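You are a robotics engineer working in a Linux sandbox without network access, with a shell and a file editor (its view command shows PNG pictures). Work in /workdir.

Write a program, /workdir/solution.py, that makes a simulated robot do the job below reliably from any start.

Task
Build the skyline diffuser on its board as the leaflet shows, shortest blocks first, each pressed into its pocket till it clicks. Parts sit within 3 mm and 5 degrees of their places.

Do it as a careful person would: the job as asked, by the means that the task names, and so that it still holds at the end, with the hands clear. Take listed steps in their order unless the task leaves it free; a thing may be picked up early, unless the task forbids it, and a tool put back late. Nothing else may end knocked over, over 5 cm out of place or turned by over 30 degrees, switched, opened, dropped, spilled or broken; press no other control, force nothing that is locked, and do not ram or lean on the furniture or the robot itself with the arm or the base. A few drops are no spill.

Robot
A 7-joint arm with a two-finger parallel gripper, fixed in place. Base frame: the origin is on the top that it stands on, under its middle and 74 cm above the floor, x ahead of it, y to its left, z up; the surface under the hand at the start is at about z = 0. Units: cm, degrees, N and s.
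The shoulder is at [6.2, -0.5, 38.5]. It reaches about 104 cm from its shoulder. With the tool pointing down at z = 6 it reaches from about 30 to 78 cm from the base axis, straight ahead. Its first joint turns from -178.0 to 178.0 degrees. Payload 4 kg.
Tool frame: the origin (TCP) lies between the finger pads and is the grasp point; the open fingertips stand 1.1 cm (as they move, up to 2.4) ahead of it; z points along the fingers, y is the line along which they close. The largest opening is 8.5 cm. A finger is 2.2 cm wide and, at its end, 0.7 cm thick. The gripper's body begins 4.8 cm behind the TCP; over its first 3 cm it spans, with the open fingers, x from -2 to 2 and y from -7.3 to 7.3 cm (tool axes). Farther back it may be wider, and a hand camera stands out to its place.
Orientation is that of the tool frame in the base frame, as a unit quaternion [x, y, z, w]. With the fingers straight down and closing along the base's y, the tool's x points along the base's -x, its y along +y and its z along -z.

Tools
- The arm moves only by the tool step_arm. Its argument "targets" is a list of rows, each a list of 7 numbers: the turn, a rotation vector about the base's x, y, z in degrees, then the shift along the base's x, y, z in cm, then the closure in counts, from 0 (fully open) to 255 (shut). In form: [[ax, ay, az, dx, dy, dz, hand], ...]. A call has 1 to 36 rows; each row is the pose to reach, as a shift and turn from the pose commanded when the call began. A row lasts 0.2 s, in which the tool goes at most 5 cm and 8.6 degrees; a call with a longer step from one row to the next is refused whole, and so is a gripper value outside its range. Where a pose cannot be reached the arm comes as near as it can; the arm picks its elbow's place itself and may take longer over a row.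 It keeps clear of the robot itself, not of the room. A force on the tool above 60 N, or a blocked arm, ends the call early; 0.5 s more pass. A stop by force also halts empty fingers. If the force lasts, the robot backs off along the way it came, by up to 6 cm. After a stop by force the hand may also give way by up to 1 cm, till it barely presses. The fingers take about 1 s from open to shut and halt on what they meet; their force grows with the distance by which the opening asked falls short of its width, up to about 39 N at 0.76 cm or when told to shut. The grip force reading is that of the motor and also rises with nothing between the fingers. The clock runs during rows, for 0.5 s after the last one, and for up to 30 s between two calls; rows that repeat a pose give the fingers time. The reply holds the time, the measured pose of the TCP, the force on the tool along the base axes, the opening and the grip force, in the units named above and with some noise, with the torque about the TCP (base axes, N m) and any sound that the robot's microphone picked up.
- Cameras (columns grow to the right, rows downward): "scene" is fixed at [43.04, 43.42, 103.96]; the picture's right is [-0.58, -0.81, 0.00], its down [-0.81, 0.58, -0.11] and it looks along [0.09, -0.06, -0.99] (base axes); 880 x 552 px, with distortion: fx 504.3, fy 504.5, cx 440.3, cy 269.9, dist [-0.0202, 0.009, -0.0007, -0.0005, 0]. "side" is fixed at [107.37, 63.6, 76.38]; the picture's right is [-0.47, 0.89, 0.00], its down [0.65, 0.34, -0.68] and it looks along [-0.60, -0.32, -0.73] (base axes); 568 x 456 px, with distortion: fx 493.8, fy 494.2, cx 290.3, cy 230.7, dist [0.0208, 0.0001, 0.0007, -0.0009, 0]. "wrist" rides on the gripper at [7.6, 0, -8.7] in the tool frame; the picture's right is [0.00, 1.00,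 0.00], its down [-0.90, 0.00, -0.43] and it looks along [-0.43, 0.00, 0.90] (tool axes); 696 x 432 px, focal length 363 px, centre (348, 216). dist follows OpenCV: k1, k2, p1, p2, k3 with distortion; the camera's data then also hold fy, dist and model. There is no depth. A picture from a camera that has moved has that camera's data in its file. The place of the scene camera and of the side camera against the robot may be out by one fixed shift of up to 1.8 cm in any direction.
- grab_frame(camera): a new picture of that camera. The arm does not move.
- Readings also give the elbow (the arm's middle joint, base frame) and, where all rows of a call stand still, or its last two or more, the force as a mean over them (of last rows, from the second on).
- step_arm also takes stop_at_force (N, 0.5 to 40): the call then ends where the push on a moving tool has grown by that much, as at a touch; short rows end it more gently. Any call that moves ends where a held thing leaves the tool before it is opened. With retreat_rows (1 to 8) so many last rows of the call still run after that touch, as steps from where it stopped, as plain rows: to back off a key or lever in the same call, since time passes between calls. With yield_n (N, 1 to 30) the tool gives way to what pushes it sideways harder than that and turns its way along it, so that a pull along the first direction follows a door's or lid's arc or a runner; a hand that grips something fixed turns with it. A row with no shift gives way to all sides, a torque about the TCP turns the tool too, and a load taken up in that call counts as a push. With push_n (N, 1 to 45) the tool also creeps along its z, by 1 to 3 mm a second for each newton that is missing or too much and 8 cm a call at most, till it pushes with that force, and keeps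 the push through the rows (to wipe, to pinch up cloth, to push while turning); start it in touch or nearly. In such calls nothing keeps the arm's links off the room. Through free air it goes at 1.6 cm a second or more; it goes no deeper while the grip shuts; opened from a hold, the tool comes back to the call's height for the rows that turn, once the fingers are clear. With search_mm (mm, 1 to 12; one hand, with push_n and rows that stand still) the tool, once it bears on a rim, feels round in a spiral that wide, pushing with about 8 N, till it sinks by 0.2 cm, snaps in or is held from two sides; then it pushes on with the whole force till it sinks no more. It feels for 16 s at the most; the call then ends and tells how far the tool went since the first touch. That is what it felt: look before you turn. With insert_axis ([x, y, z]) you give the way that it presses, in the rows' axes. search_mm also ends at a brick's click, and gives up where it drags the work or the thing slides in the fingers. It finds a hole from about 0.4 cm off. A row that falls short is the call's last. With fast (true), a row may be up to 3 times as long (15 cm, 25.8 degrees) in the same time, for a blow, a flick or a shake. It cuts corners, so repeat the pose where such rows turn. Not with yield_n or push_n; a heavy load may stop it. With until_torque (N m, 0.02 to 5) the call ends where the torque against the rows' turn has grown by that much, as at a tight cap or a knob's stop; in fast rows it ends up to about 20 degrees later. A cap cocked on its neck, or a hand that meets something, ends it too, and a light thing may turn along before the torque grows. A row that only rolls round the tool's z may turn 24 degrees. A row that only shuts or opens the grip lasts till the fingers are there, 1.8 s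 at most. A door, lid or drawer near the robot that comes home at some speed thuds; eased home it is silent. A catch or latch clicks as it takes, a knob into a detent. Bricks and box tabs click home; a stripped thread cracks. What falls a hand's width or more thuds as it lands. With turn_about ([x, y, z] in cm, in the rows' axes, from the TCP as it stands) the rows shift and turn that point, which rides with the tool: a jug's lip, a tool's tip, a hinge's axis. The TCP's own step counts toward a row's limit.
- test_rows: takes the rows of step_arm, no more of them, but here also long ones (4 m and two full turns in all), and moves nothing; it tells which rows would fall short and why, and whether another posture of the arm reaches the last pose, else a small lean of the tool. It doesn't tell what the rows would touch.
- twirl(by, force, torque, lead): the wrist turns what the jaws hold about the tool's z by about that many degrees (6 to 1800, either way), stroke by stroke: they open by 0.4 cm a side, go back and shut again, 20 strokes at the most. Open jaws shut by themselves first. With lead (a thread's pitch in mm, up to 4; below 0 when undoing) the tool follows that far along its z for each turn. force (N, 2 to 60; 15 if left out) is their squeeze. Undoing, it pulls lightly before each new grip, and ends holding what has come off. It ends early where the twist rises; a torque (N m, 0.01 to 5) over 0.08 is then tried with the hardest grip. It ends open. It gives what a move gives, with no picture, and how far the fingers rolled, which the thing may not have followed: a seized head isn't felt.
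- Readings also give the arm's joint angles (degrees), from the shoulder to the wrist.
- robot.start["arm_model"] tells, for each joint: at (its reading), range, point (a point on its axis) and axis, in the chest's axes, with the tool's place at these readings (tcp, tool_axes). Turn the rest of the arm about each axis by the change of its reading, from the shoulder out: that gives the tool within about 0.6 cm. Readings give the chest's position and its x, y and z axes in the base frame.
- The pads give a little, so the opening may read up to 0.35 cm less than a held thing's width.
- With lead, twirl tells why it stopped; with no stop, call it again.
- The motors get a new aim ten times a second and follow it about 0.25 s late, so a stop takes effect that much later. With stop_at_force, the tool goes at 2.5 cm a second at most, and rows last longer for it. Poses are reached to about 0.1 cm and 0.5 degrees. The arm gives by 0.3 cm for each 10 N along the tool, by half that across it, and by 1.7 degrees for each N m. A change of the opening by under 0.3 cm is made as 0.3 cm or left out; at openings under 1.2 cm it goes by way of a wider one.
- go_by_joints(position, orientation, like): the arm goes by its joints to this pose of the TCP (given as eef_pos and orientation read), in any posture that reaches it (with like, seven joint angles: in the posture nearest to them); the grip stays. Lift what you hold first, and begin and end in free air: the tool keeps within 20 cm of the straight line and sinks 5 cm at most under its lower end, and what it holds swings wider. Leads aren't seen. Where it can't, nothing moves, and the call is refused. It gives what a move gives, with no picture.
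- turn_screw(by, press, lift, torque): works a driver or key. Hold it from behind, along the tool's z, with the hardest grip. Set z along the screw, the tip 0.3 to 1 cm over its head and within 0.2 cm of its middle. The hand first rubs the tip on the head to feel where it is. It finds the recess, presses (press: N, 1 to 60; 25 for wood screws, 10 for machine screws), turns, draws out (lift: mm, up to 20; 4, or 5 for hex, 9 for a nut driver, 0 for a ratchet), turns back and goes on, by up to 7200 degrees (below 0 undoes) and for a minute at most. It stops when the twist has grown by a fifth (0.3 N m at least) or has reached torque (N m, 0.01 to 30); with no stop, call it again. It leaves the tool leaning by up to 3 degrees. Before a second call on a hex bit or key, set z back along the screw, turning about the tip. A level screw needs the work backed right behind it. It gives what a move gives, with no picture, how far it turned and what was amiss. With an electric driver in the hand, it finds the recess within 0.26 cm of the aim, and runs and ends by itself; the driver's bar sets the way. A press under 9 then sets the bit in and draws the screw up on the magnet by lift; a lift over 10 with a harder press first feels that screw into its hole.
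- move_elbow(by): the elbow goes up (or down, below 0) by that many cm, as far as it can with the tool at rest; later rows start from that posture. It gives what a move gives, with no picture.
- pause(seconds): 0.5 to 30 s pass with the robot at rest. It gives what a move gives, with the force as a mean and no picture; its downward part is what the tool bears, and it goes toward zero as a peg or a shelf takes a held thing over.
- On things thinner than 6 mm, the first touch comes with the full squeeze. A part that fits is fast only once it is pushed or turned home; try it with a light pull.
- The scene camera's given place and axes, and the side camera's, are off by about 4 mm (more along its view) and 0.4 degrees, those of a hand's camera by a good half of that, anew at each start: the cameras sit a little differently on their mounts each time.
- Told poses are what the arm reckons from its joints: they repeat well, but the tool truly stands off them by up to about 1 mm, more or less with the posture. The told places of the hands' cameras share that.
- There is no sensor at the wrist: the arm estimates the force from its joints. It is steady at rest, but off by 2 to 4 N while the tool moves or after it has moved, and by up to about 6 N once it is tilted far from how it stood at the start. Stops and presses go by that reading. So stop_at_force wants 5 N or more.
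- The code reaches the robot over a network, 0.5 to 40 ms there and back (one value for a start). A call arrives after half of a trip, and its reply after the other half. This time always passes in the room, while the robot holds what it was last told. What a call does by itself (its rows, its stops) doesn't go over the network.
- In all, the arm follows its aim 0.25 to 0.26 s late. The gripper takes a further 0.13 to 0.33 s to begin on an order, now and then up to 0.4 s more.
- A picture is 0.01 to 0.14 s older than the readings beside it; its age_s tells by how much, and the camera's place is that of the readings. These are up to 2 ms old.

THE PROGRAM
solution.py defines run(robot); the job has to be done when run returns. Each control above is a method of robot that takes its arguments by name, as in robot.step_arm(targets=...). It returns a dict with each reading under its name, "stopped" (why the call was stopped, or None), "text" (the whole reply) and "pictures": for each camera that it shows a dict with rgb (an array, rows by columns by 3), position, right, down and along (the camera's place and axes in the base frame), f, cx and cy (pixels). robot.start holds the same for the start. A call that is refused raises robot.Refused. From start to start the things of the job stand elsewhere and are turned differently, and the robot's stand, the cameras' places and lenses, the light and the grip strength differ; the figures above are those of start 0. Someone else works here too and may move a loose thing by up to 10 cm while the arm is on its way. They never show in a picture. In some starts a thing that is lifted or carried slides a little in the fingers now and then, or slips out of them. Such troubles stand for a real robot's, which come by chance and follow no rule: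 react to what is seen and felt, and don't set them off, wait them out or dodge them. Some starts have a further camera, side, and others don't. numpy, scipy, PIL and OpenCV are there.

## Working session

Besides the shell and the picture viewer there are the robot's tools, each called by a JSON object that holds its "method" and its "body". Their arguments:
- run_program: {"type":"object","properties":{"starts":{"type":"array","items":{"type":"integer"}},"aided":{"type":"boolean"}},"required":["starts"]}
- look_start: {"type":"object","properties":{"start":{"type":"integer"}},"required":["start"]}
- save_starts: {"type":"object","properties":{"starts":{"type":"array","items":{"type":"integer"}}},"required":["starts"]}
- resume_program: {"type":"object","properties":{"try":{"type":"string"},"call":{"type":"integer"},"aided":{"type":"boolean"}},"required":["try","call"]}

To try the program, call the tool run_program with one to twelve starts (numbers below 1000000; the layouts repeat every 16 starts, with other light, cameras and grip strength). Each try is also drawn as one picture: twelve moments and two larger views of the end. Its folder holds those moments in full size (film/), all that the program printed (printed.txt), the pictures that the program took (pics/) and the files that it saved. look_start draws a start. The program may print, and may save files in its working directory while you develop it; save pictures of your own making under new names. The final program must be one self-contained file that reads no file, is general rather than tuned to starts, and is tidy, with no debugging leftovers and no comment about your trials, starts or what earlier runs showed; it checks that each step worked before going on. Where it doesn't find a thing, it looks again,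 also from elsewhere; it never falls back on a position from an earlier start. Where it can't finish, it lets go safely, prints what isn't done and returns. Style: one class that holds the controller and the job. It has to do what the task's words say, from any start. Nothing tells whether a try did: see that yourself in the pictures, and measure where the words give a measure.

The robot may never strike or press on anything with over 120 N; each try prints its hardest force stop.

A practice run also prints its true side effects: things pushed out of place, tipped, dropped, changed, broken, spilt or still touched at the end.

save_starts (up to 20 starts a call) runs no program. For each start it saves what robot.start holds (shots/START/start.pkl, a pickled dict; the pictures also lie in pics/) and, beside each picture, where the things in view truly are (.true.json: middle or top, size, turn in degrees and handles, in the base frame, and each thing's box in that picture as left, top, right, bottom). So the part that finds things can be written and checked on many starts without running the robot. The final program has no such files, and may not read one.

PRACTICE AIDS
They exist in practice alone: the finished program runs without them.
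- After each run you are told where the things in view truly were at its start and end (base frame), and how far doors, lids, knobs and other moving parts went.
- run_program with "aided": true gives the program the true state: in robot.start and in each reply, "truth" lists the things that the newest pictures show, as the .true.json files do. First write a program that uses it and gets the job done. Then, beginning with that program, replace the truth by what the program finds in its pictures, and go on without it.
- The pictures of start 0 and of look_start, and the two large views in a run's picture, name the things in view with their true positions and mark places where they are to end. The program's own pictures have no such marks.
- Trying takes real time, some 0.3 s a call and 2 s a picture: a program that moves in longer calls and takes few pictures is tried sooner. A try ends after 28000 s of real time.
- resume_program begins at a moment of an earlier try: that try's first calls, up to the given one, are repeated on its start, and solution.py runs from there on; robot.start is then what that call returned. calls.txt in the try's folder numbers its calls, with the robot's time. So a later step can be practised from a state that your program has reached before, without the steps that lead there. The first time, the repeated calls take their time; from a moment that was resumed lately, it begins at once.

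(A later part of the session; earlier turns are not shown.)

View /workdir/v/a.png

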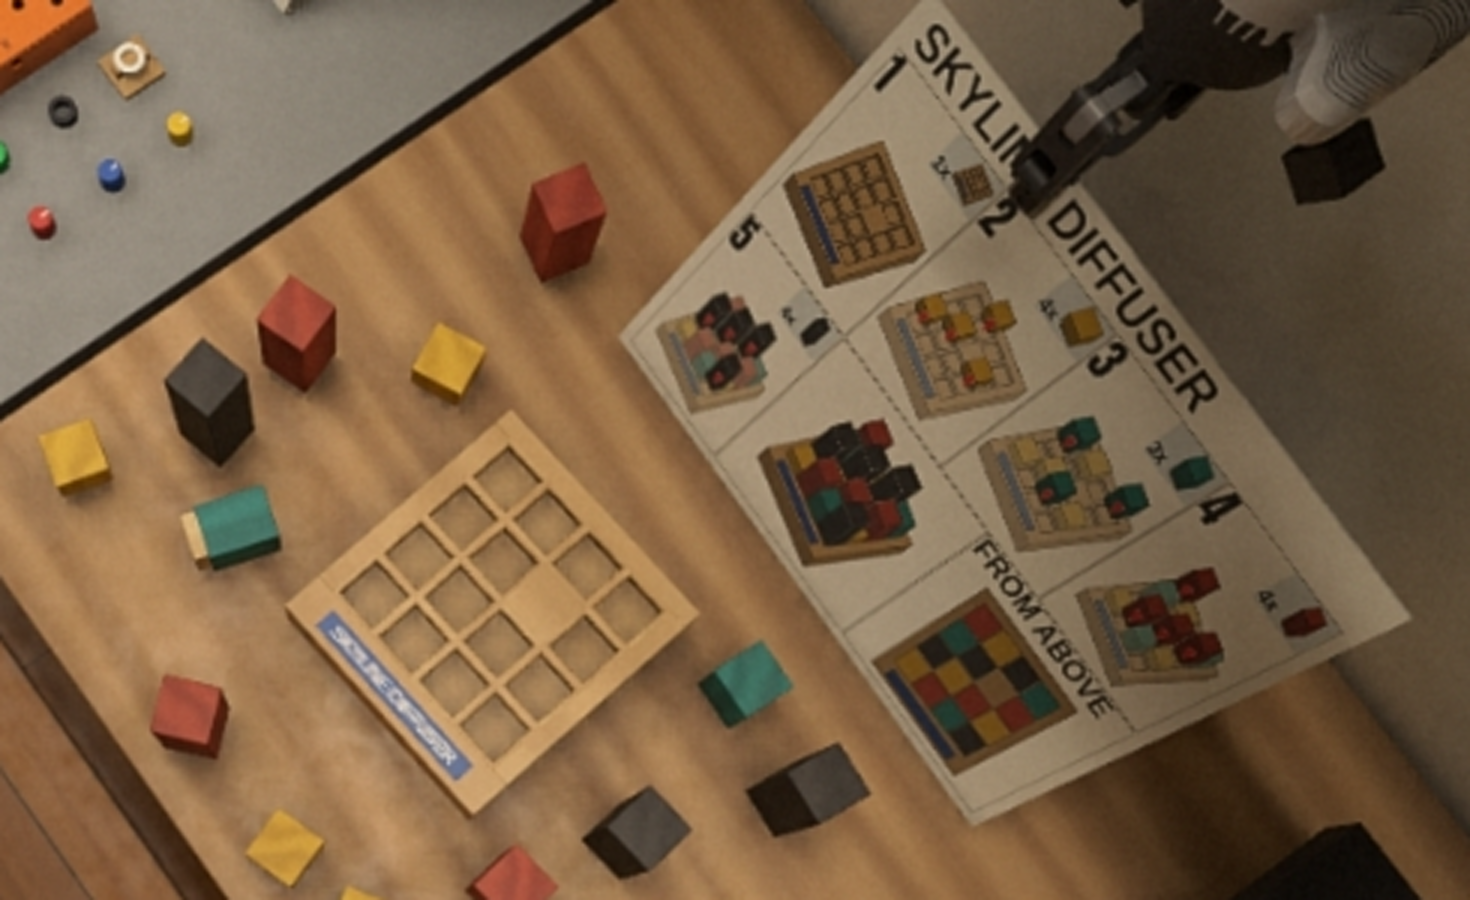

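View /workdir/v/b.png

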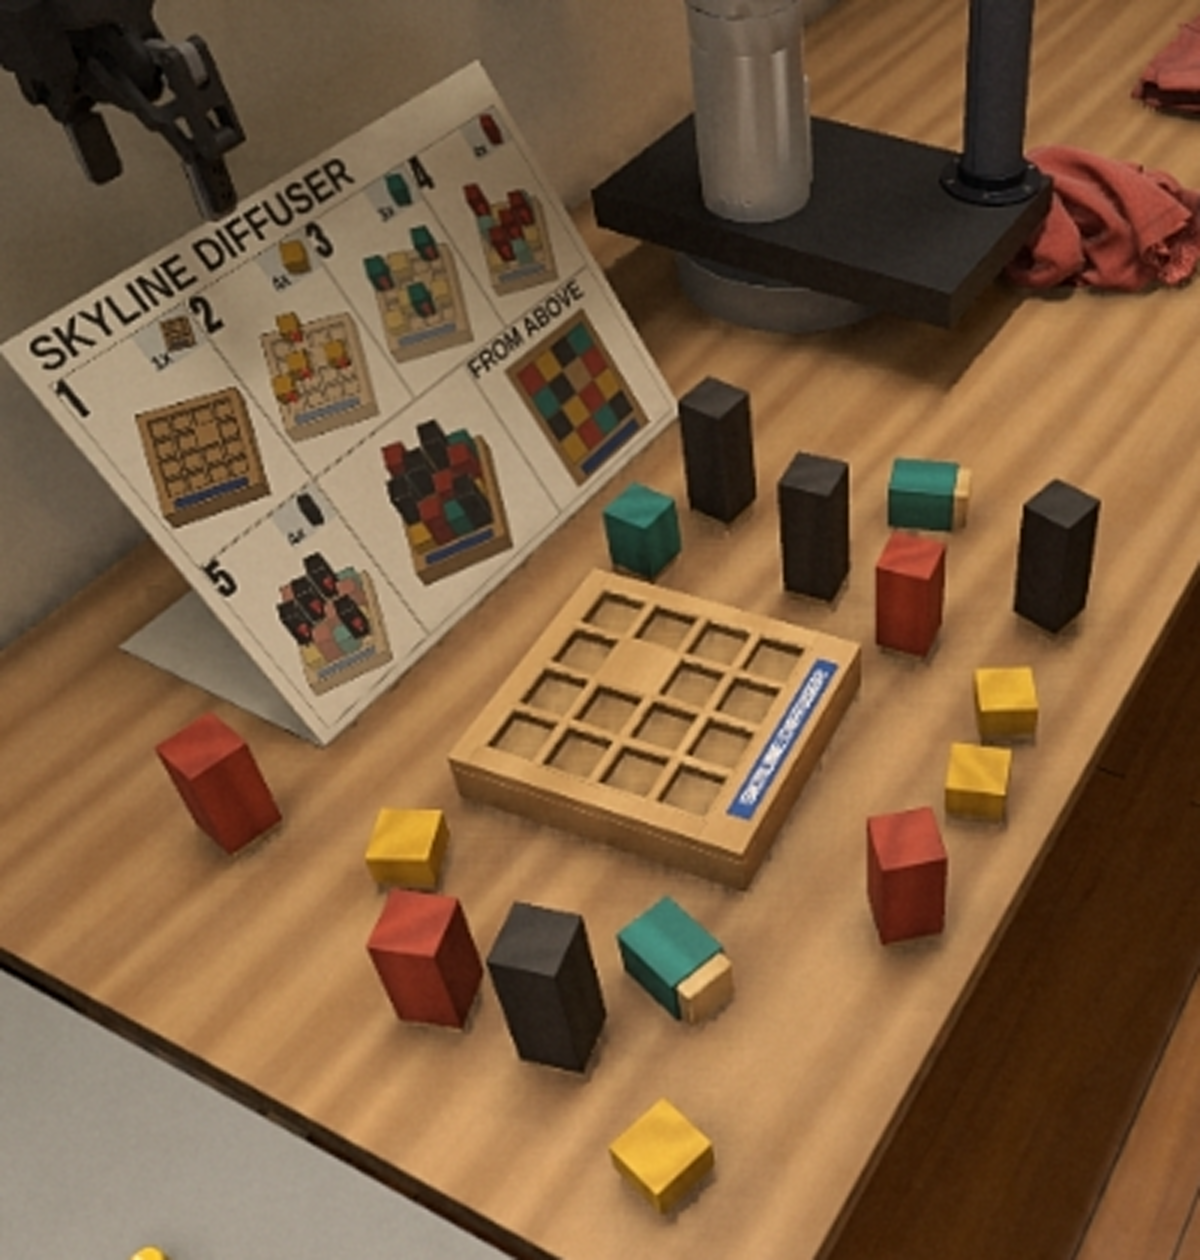

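View /workdir/v/scene0.png

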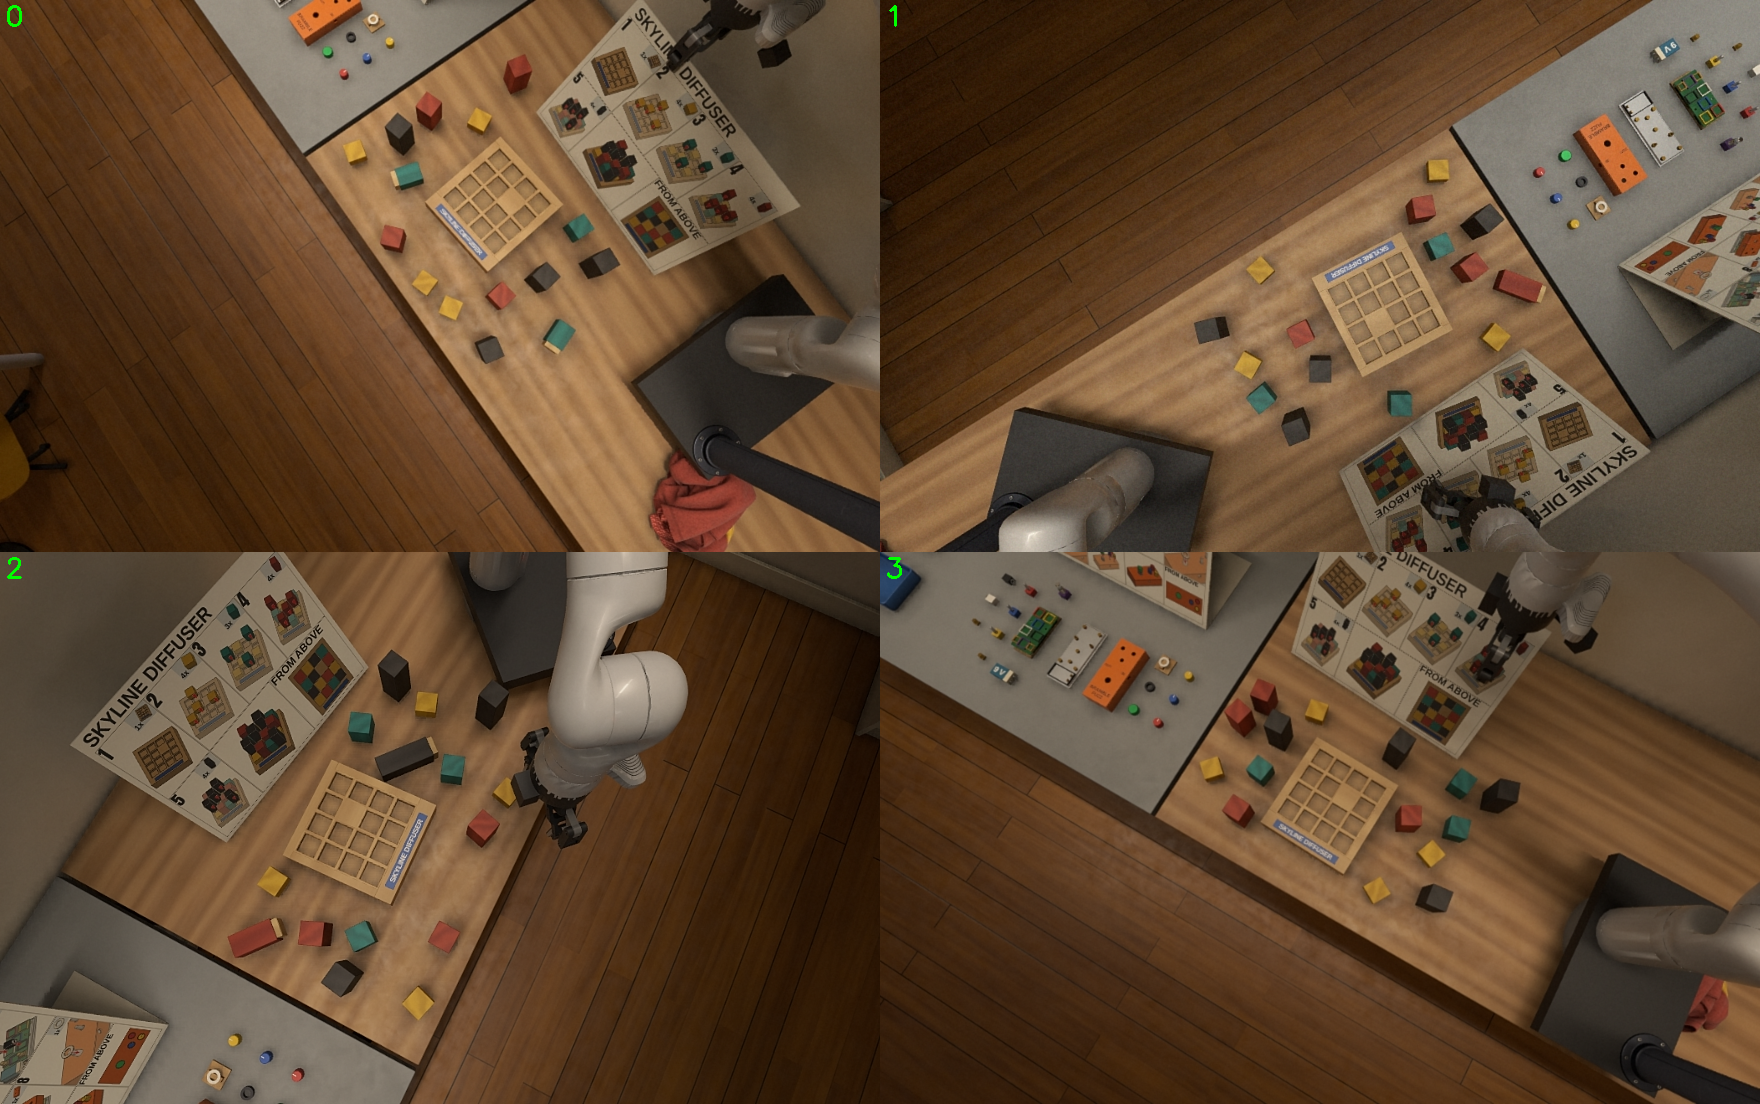

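View /workdir/v/scene1.png

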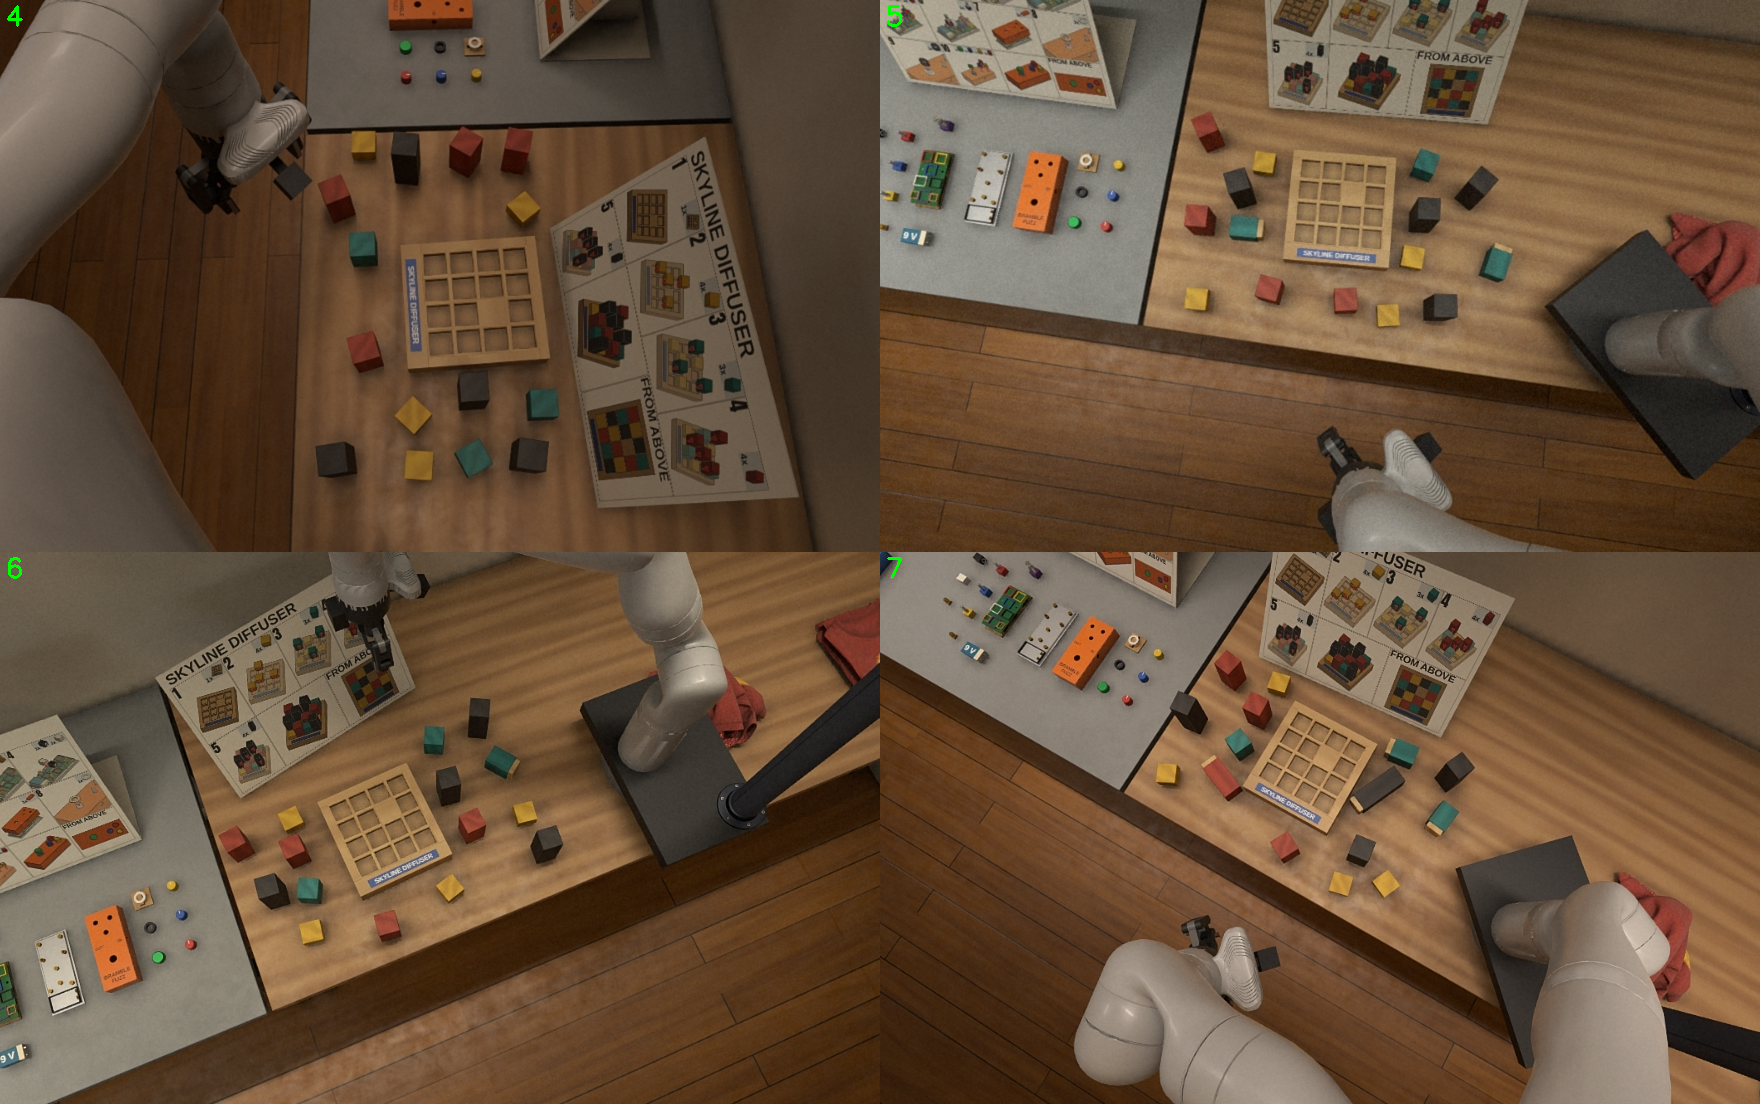

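View /workdir/v/scene2.png

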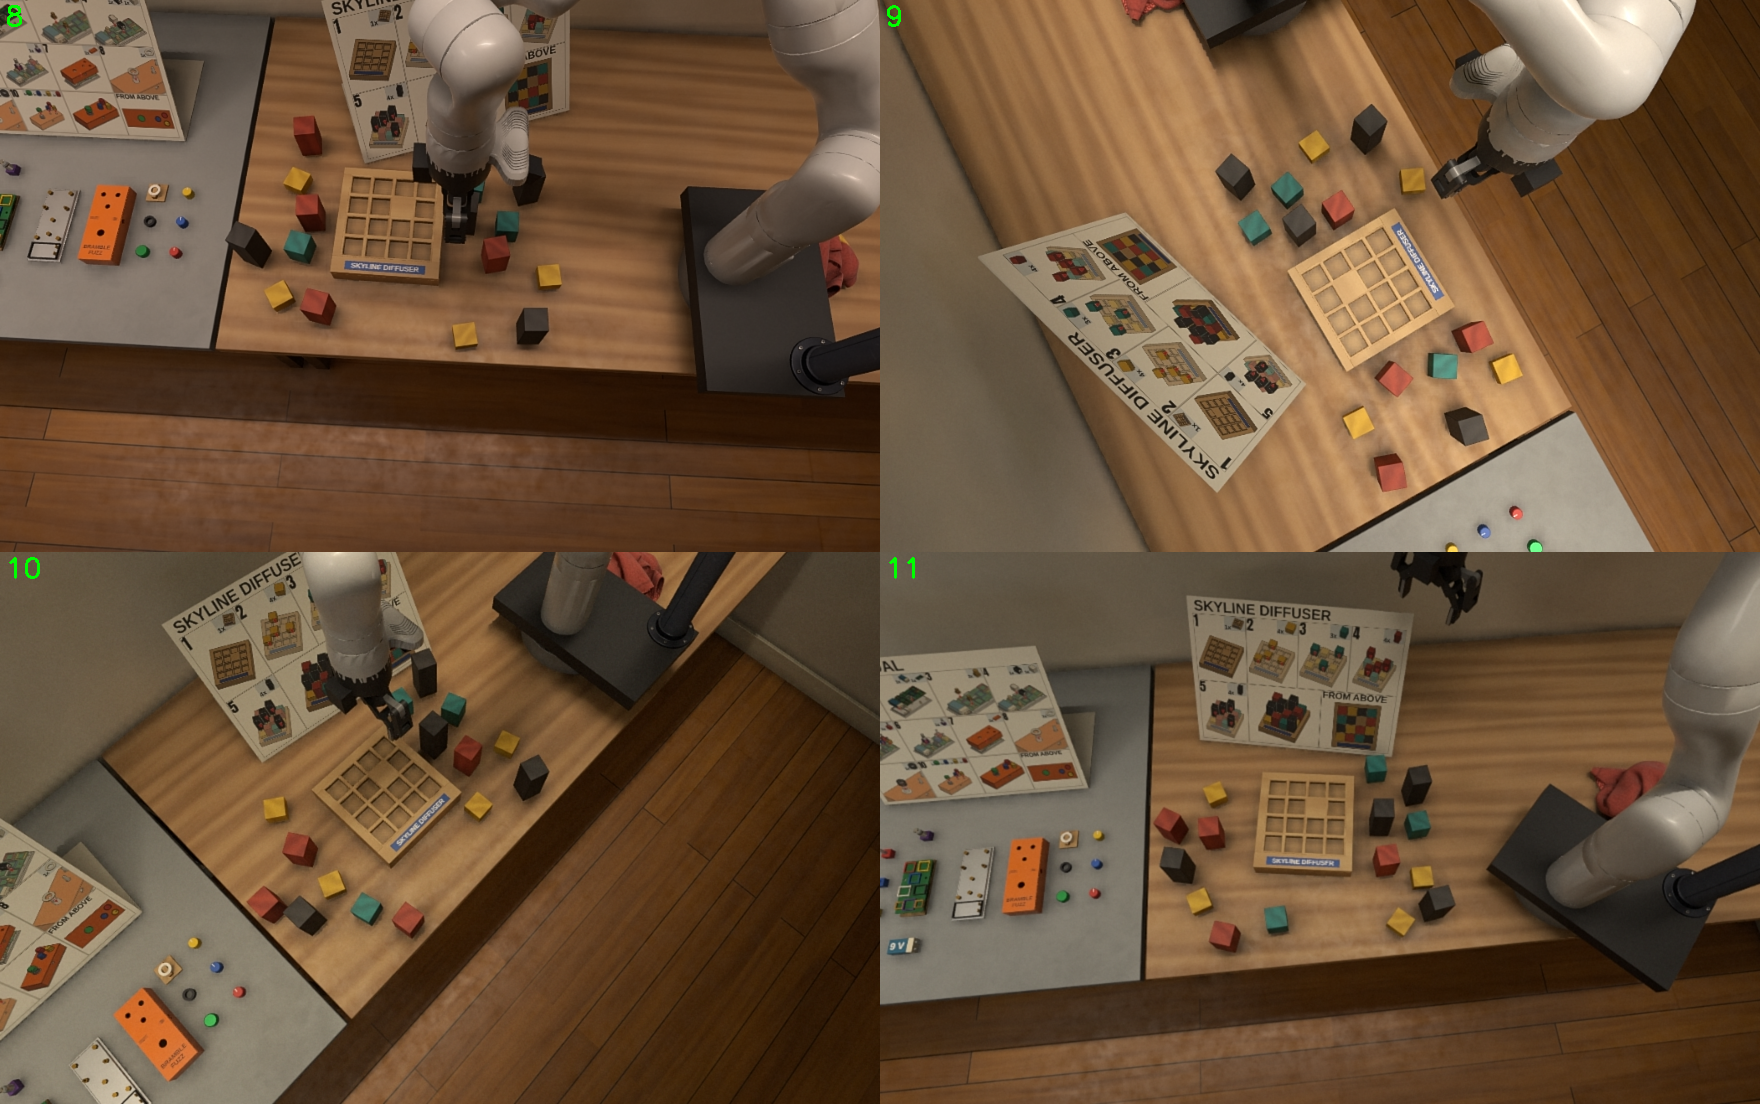

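View /workdir/v/scene3.png

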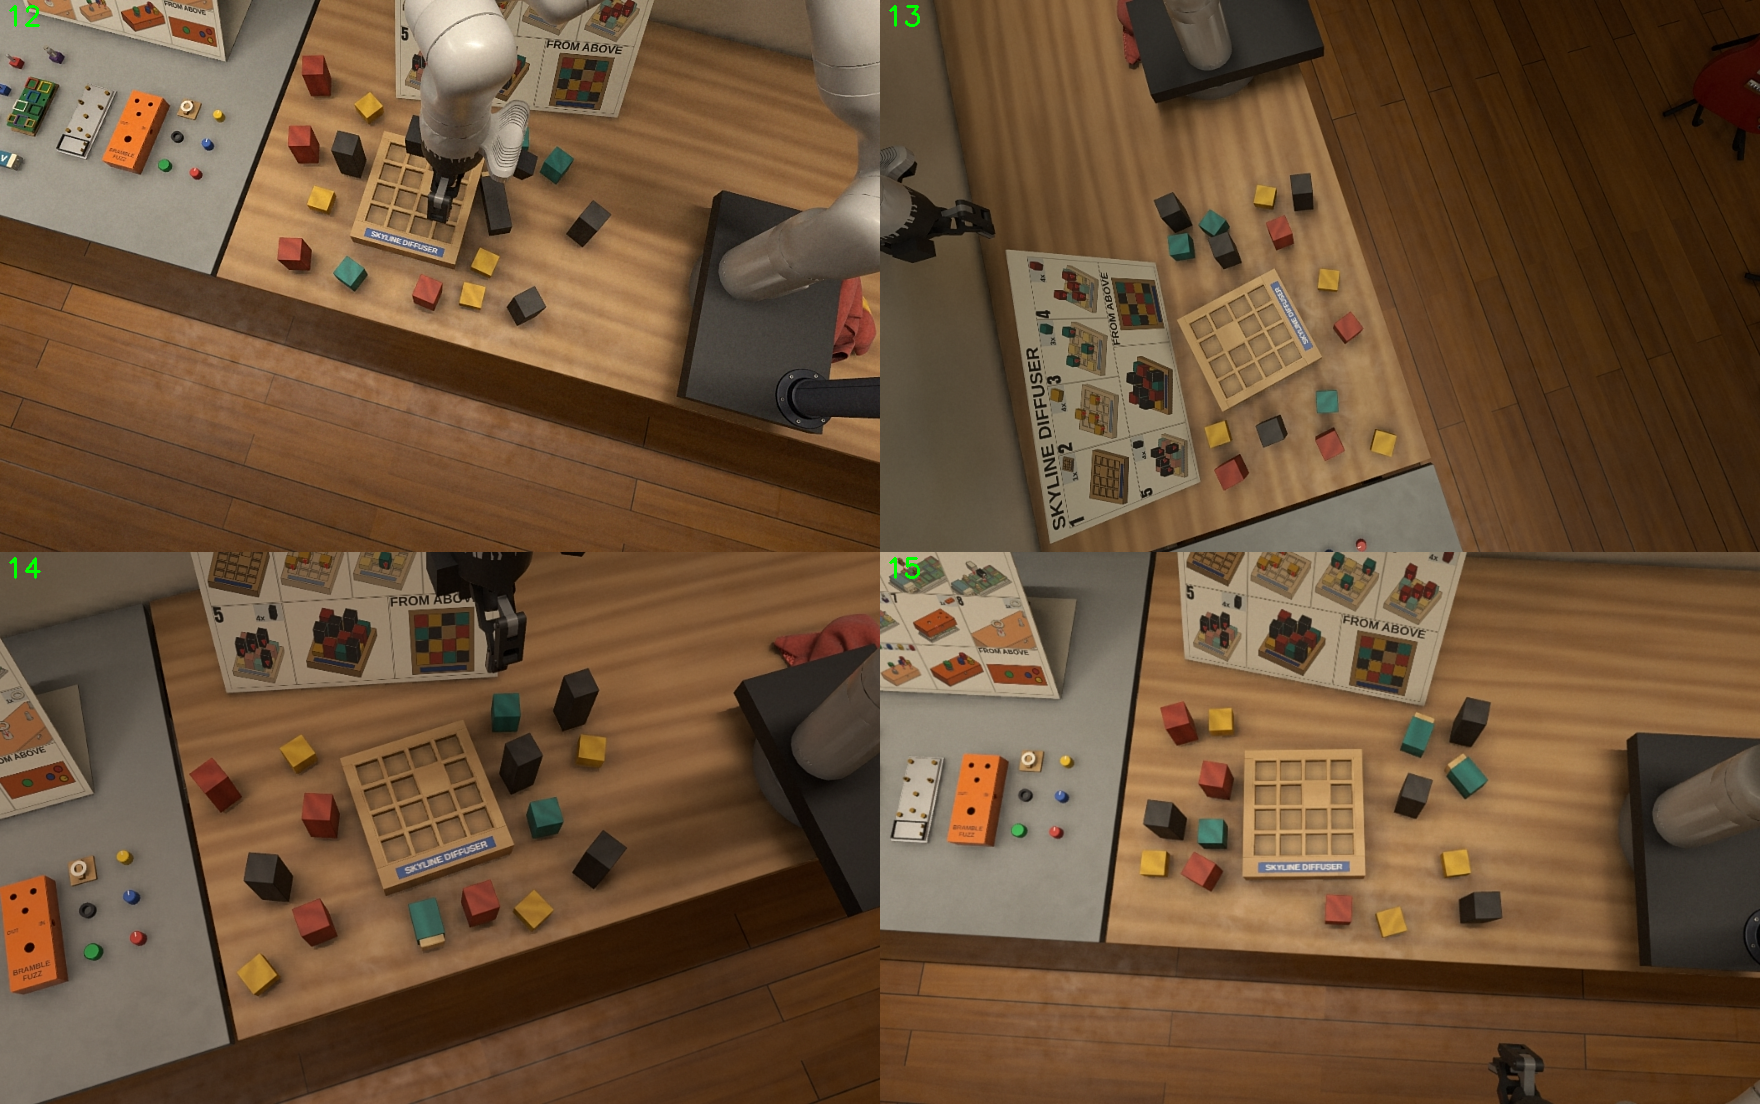

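```bash
cd /workdir; cat > m2.py <<'E'
import pickle, cv2, numpy as np
S=[pickle.load(open(f'shots/{s}/start.pkl','rb')) for s in range(16)]
C=[(655,227),(510,472),(322,124),(558,166),(620,440),(570,92),(370,132),(537,144),(530,85),(257,255),(380,120),(477,173),(582,85),(257,302),(442,90),(503,112)]
T=[]
for s in range(16):
    im=S[s]['pictures']['scene']['rgb'][:,:,::-1]
    c=cv2.getRectSubPix(np.ascontiguousarray(im),(100,100),C[s])
    c=cv2.resize(c,None,fx=3,fy=3,interpolation=cv2.INTER_CUBIC)
    c=np.clip(c*1.6,0,255).astype(np.uint8)
    cv2.putText(c,str(s),(5,25),0,0.9,(0,255,0),2);T.append(c)
cv2.imwrite('v/a.png',np.vstack([np.hstack(T[i*4:i*4+4]) for i in range(4)]))
E
python3 m2.py
```

```text
(no output)
```

View /workdir/v/a.png

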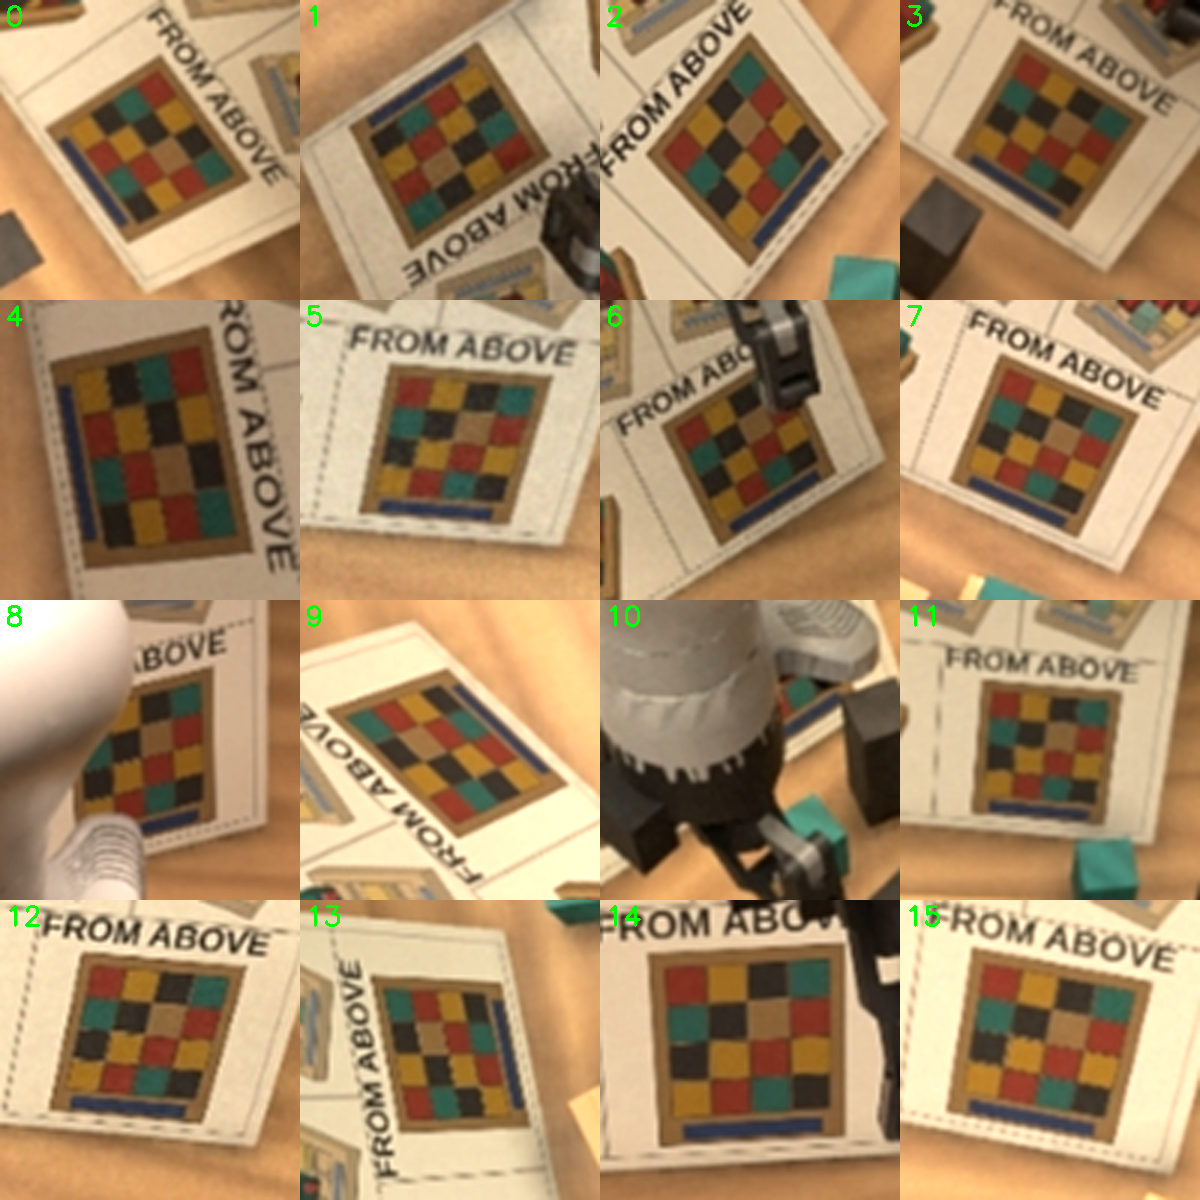

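View /workdir/v/side1.png

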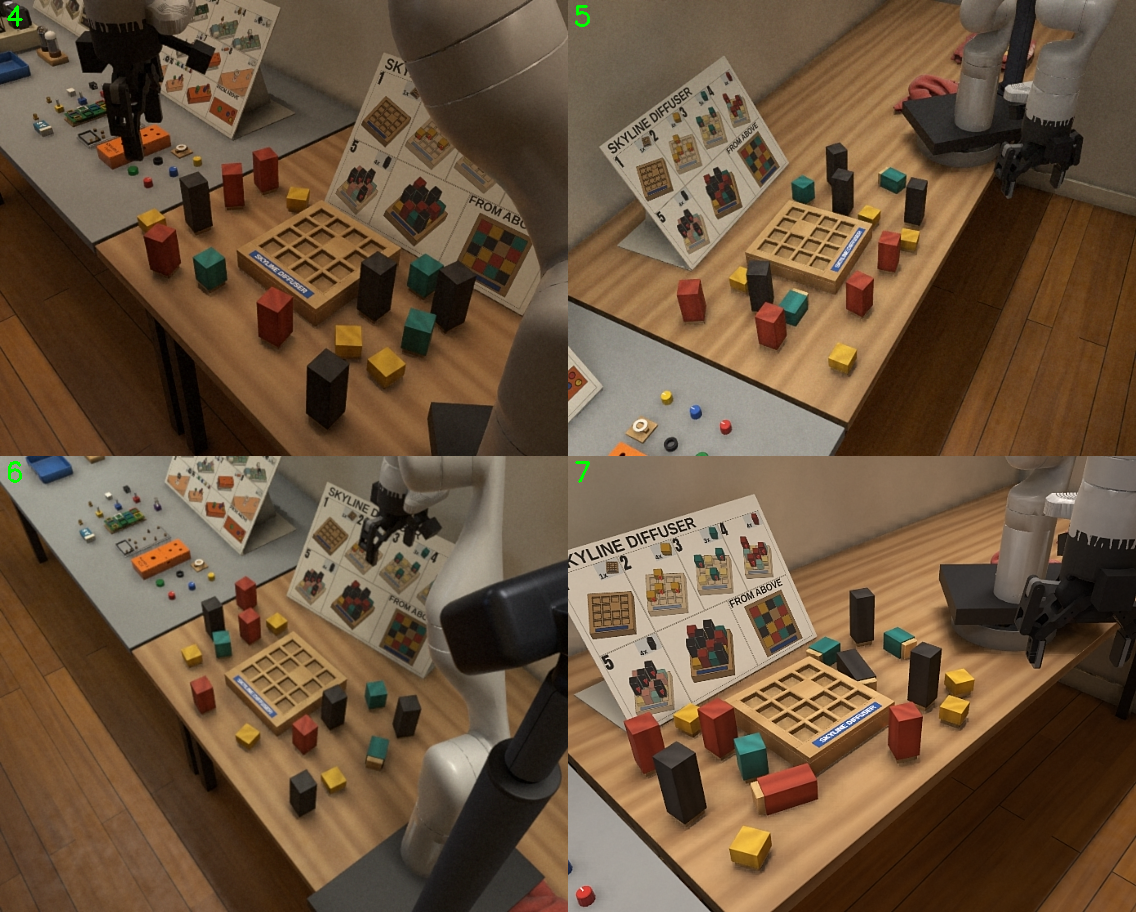

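```bash
cd /workdir; cat > base.txt <<'E'
import numpy as np, pickle, time, cv2
from scipy.spatial.transform import Rotation as Rot
def Rz(a): return Rot.from_euler('z',a,degrees=True).as_matrix()
def Ry(a): return Rot.from_euler('y',a,degrees=True).as_matrix()
def Rx(a): return Rot.from_euler('x',a,degrees=True).as_matrix()
DOWN=np.diag([-1.,1,-1])
class C:
    def __init__(s,robot):
        s.r=robot; s.last=robot.start; s.hand=0; s.log=[]
    @property
    def p(s): return np.array(s.last['eef_pos'])
    @property
    def R(s): return Rot.from_quat(s.last['orientation']).as_matrix()
    def go(s,p=None,R=None,hand=None,step=4.0,hold=0,show=False,**kw):
        p=s.p if p is None else np.array(p,float); R=s.R if R is None else R
        if hand is not None: s.hand=hand
        for _ in range(5):
            d=p-s.p; rv=Rot.from_matrix(R@s.R.T).as_rotvec(degrees=True)
            n=int(max(1,np.ceil(np.linalg.norm(d)/step),np.ceil(np.linalg.norm(rv)/8)))
            rows=[[*(rv*i/n),*(d*i/n),s.hand] for i in range(1,n+1)]
            rows+=[rows[-1]]*hold
            t=time.time()
            s.last=s.r.step_arm(targets=[[float(v) for v in r] for r in rows[:36]],**kw)
            if show: print('--- real',round(time.time()-t,2),list(s.last.keys()),list(s.last.get('pictures',{})));print(s.last['text'])
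            if len(rows)<=36: break
        print('go',np.round(p,2),'err',np.round(s.p-p,2),np.round(Rot.from_matrix(s.R@R.T).as_rotvec(degrees=True),2),'q',s.last['joint angles'],'F',s.last['contact_force'],'gap',s.last['finger_gap'],s.last['stopped'],'t',s.last['t'])
        return s.last
    def snap(s,cam,tag=''):
        r=s.r.grab_frame(camera=cam)
        d={k:v for k,v in r.items() if k!='pictures'}; d['pic']=dict(r['pictures'][cam]); d['cam']=cam; d['tag']=tag; d['move']={k:v for k,v in s.last.items() if k!='pictures'}
        s.log.append(d); return r
    def save(s): pickle.dump(s.log,open('log.pkl','wb'))
E
cat base.txt > solution.py; cat >> solution.py <<'E'
def run(robot):
    c=C(robot)
    print([m for m in dir(robot) if not m.startswith('_')])
    c.go(c.p+[0,0,8],show=True)
    c.go([55,22,38],show=True)
    r=c.snap('wrist'); print(r['text'], list(r), {k:v for k,v in r['pictures']['wrist'].items() if k!='rgb'})
    print(robot.test_rows(targets=[[0,0,0,10,0,0,0],[0,0,0,40,0,0,0]]))
    for yaw,p in ((0,[60,22,16]),(0,[55,22,24]),(-90,[55,19,20]),(-170,[52,22,20])):
        c.go(p,Rz(yaw)@DOWN,hold=2); c.snap('wrist','board')
    # hand shape, seen from the side camera
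    cam=np.array([107.4,63.6,76.4])
    for yaw in (-152,-62):
        for hand in (0,90,140):
            c.go([66,41,32],Rz(28)@Ry(-35)@Rz(yaw-28)@DOWN,hand=hand,hold=6); c.snap('side','hand'); c.snap('wrist','hand')
            if hand==0: c.snap('scene','hand')
    c.save()
E
```

```text
(no output)
```

{"method": "run_program", "body": {"starts": [0], "aided": true}}

```text
start 0: the program ran to its end; ended at 18 s after 32 calls; force stops 0; side effects: none; picture: runs/002_start0/film.png
truly, at the start (base frame, cm): diffuser board middle [55.2, 21.6, 2.2], turned -174.0 degrees; yellow block middle [50.4, 42.1, 1.8], turned 108.0 degrees; yellow block middle [80.7, 38.2, 1.8], turned 165.0 degrees; yellow block middle [43.3, 40.9, 1.8], turned -149.0 degrees; yellow block middle [71.1, 13.5, 1.8], turned -154.0 degrees; teal block middle [70.4, 32.5, 1.9], turned 73.0 degrees; teal block middle [26.2, 26.9, 1.9], turned 110.0 degrees; teal block middle [41.3, 10.8, 3.0], turned 177.0 degrees; red block middle [60.7, 42.2, 4.3], turned -139.0 degrees; red block middle [78.0, 21.3, 4.3], turned -162.0 degrees; red block middle [39.5, 31.8, 4.3], turned -172.0 degrees; red block middle [73.9, 2.0, 4.3], turned 167.0 degrees; black block middle [32.6, 39.6, 5.5], turned 167.0 degrees; black block middle [77.0, 29.0, 5.5], turned -166.0 degrees; black block middle [37.6, 23.4, 5.5], turned -173.0 degrees; black block middle [33.4, 12.7, 5.5], turned 175.0 degrees
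truly, at the end (base frame, cm): diffuser board middle [55.2, 21.6, 2.2], turned -174.0 degrees; yellow block middle [50.4, 42.1, 1.8], turned 108.0 degrees; yellow block middle [80.7, 38.2, 1.8], turned 165.0 degrees; yellow block middle [43.3, 40.9, 1.8], turned -149.0 degrees; yellow block middle [71.1, 13.5, 1.8], turned -154.0 degrees; teal block middle [70.4, 32.5, 1.9], turned 73.0 degrees; teal block middle [26.2, 26.9, 1.9], turned 110.0 degrees; teal block middle [41.3, 10.8, 3.0], turned 177.0 degrees; red block middle [60.7, 42.2, 4.3], turned -139.0 degrees; red block middle [78.0, 21.3, 4.3], turned -162.0 degrees; red block middle [39.5, 31.8, 4.3], turned -172.0 degrees; red block middle [73.9, 2.0, 4.3], turned 167.0 degrees; black block middle [32.6, 39.6, 5.5], turned 167.0 degrees; black block middle [77.0, 29.0, 5.5], turned -166.0 degrees; black block middle [37.6, 23.4, 5.5], turned -173.0 degrees; black block middle [33.4, 12.7, 5.5], turned 175.0 degrees
5]}, {'name': 'red block', 'centre': [78.0, 21.3, 4.3], 'size': [3.8, 3.8, 8.5], 'yaw': -162.0, 'tilt': 0, 'foot_top_z': [0.0, 8.5]}, {'name': 'red block', 'centre': [39.5, 31.8, 4.3], 'size': [3.8, 3.8, 8.5], 'yaw': -172.0, 'tilt': 0, 'foot_top_z': [0.0, 8.5]}, {'name': 'red block', 'centre': [73.9, 2.0, 4.3], 'size': [3.8, 3.8, 8.5], 'yaw': 167.0, 'tilt': 0, 'foot_top_z': [0.0, 8.5]}, {'name': 'black block', 'centre': [32.6, 39.6, 5.5], 'size': [3.8, 3.8, 11.0], 'yaw': 167.0, 'tilt': 0, 'foot_top_z': [0.0, 11.0]}, {'name': 'black block', 'centre': [77.0, 29.0, 5.5], 'size': [3.8, 3.8, 11.0], 'yaw': -166.0, 'tilt': 0, 'foot_top_z': [0.0, 11.0]}, {'name': 'black block', 'centre': [37.6, 23.4, 5.5], 'size': [3.8, 3.8, 11.0], 'yaw': -173.0, 'tilt': 0, 'foot_top_z': [0.0, 11.0]}, {'name': 'black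 block', 'centre': [33.4, 12.7, 5.5], 'size': [3.8, 3.8, 11.0], 'yaw': 175.0, 'tilt': 0, 'foot_top_z': [0.0, 11.0]}], 'pictures': {}}
go [60. 22. 16.] err [0.   0.18 0.02] [-0.11  0.    0.  ] q [49.5, 62.1, 59.1, 75.7, -53.3, 71.1, -168.0] F [0.6, -0.1, 0.0] gap 8.52 None t 7.1
go [55. 22. 24.] err [-0.04 -0.03 -0.02] [-0.11  0.    0.  ] q [56.6, 52.4, 64.5, 83.0, -47.7, 74.6, -168.4] F [-1.1, 1.0, 0.3] gap 8.52 None t 8.6
go [55. 19. 20.] err [-0.11  2.23  2.9 ] [ 0.09  0.09 66.35] q [57.2, 87.1, 117.1, 84.6, -89.5, 117.3, -175.4] F [-1.6, 1.2, -1.2] gap 8.52 None t 10.6
go [52. 22. 20.] err [ 2.89 -0.76  2.92] [ 1.7000e-01 -1.4000e-01  1.4635e+02] q [57.1, 87.0, 117.0, 84.6, -89.5, 117.3, -175.4] F [-1.4, 1.4, -1.2] gap 8.52 None t 11.3
go [66. 41. 32.] err [-11.11 -19.77  -9.08] [-42.97  -1.57 123.62] q [57.1, 87.1, 117.0, 84.6, -89.5, 117.3, -175.4] F [-1.5, 1.4, -1.2] gap 8.52 None t 12.0
go [66. 41. 32.] err [-11.11 -19.77  -9.09] [-42.97  -1.57 123.62] q [57.1, 87.1, 117.0, 84.6, -89.5, 117.3, -175.4] F [-1.3, 1.3, -1.0] gap 5.53 None t 13.3
go [66. 41. 32.] err [-11.11 -19.77  -9.09] [-42.97  -1.57 123.62] q [57.2, 87.1, 117.0, 84.6, -89.5, 117.3, -175.4] F [-1.5, 1.2, -1.2] gap 3.83 None t 14.6
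go [66. 41. 32.] err [-11.11 -19.77  -9.09] [-26.03  24.43  37.19] q [57.2, 87.1, 117.0, 84.6, -89.5, 117.3, -175.4] F [-1.4, 1.2, -1.2] gap 8.48 None t 15.8
go [66. 41. 32.] err [-11.11 -19.77  -9.09] [-26.03  24.43  37.19] q [57.2, 87.1, 117.0, 84.6, -89.5, 117.3, -175.4] F [-1.4, 1.2, -1.2] gap 5.49 None t 17.1
go [66. 41. 32.] err [-11.11 -19.77  -9.09] [-26.03  24.43  37.19] q [57.2, 87.1, 117.0, 84.6, -89.5, 117.3, -175.4] F [-1.5, 1.3, -1.2] gap 3.87 None t 18.4
```

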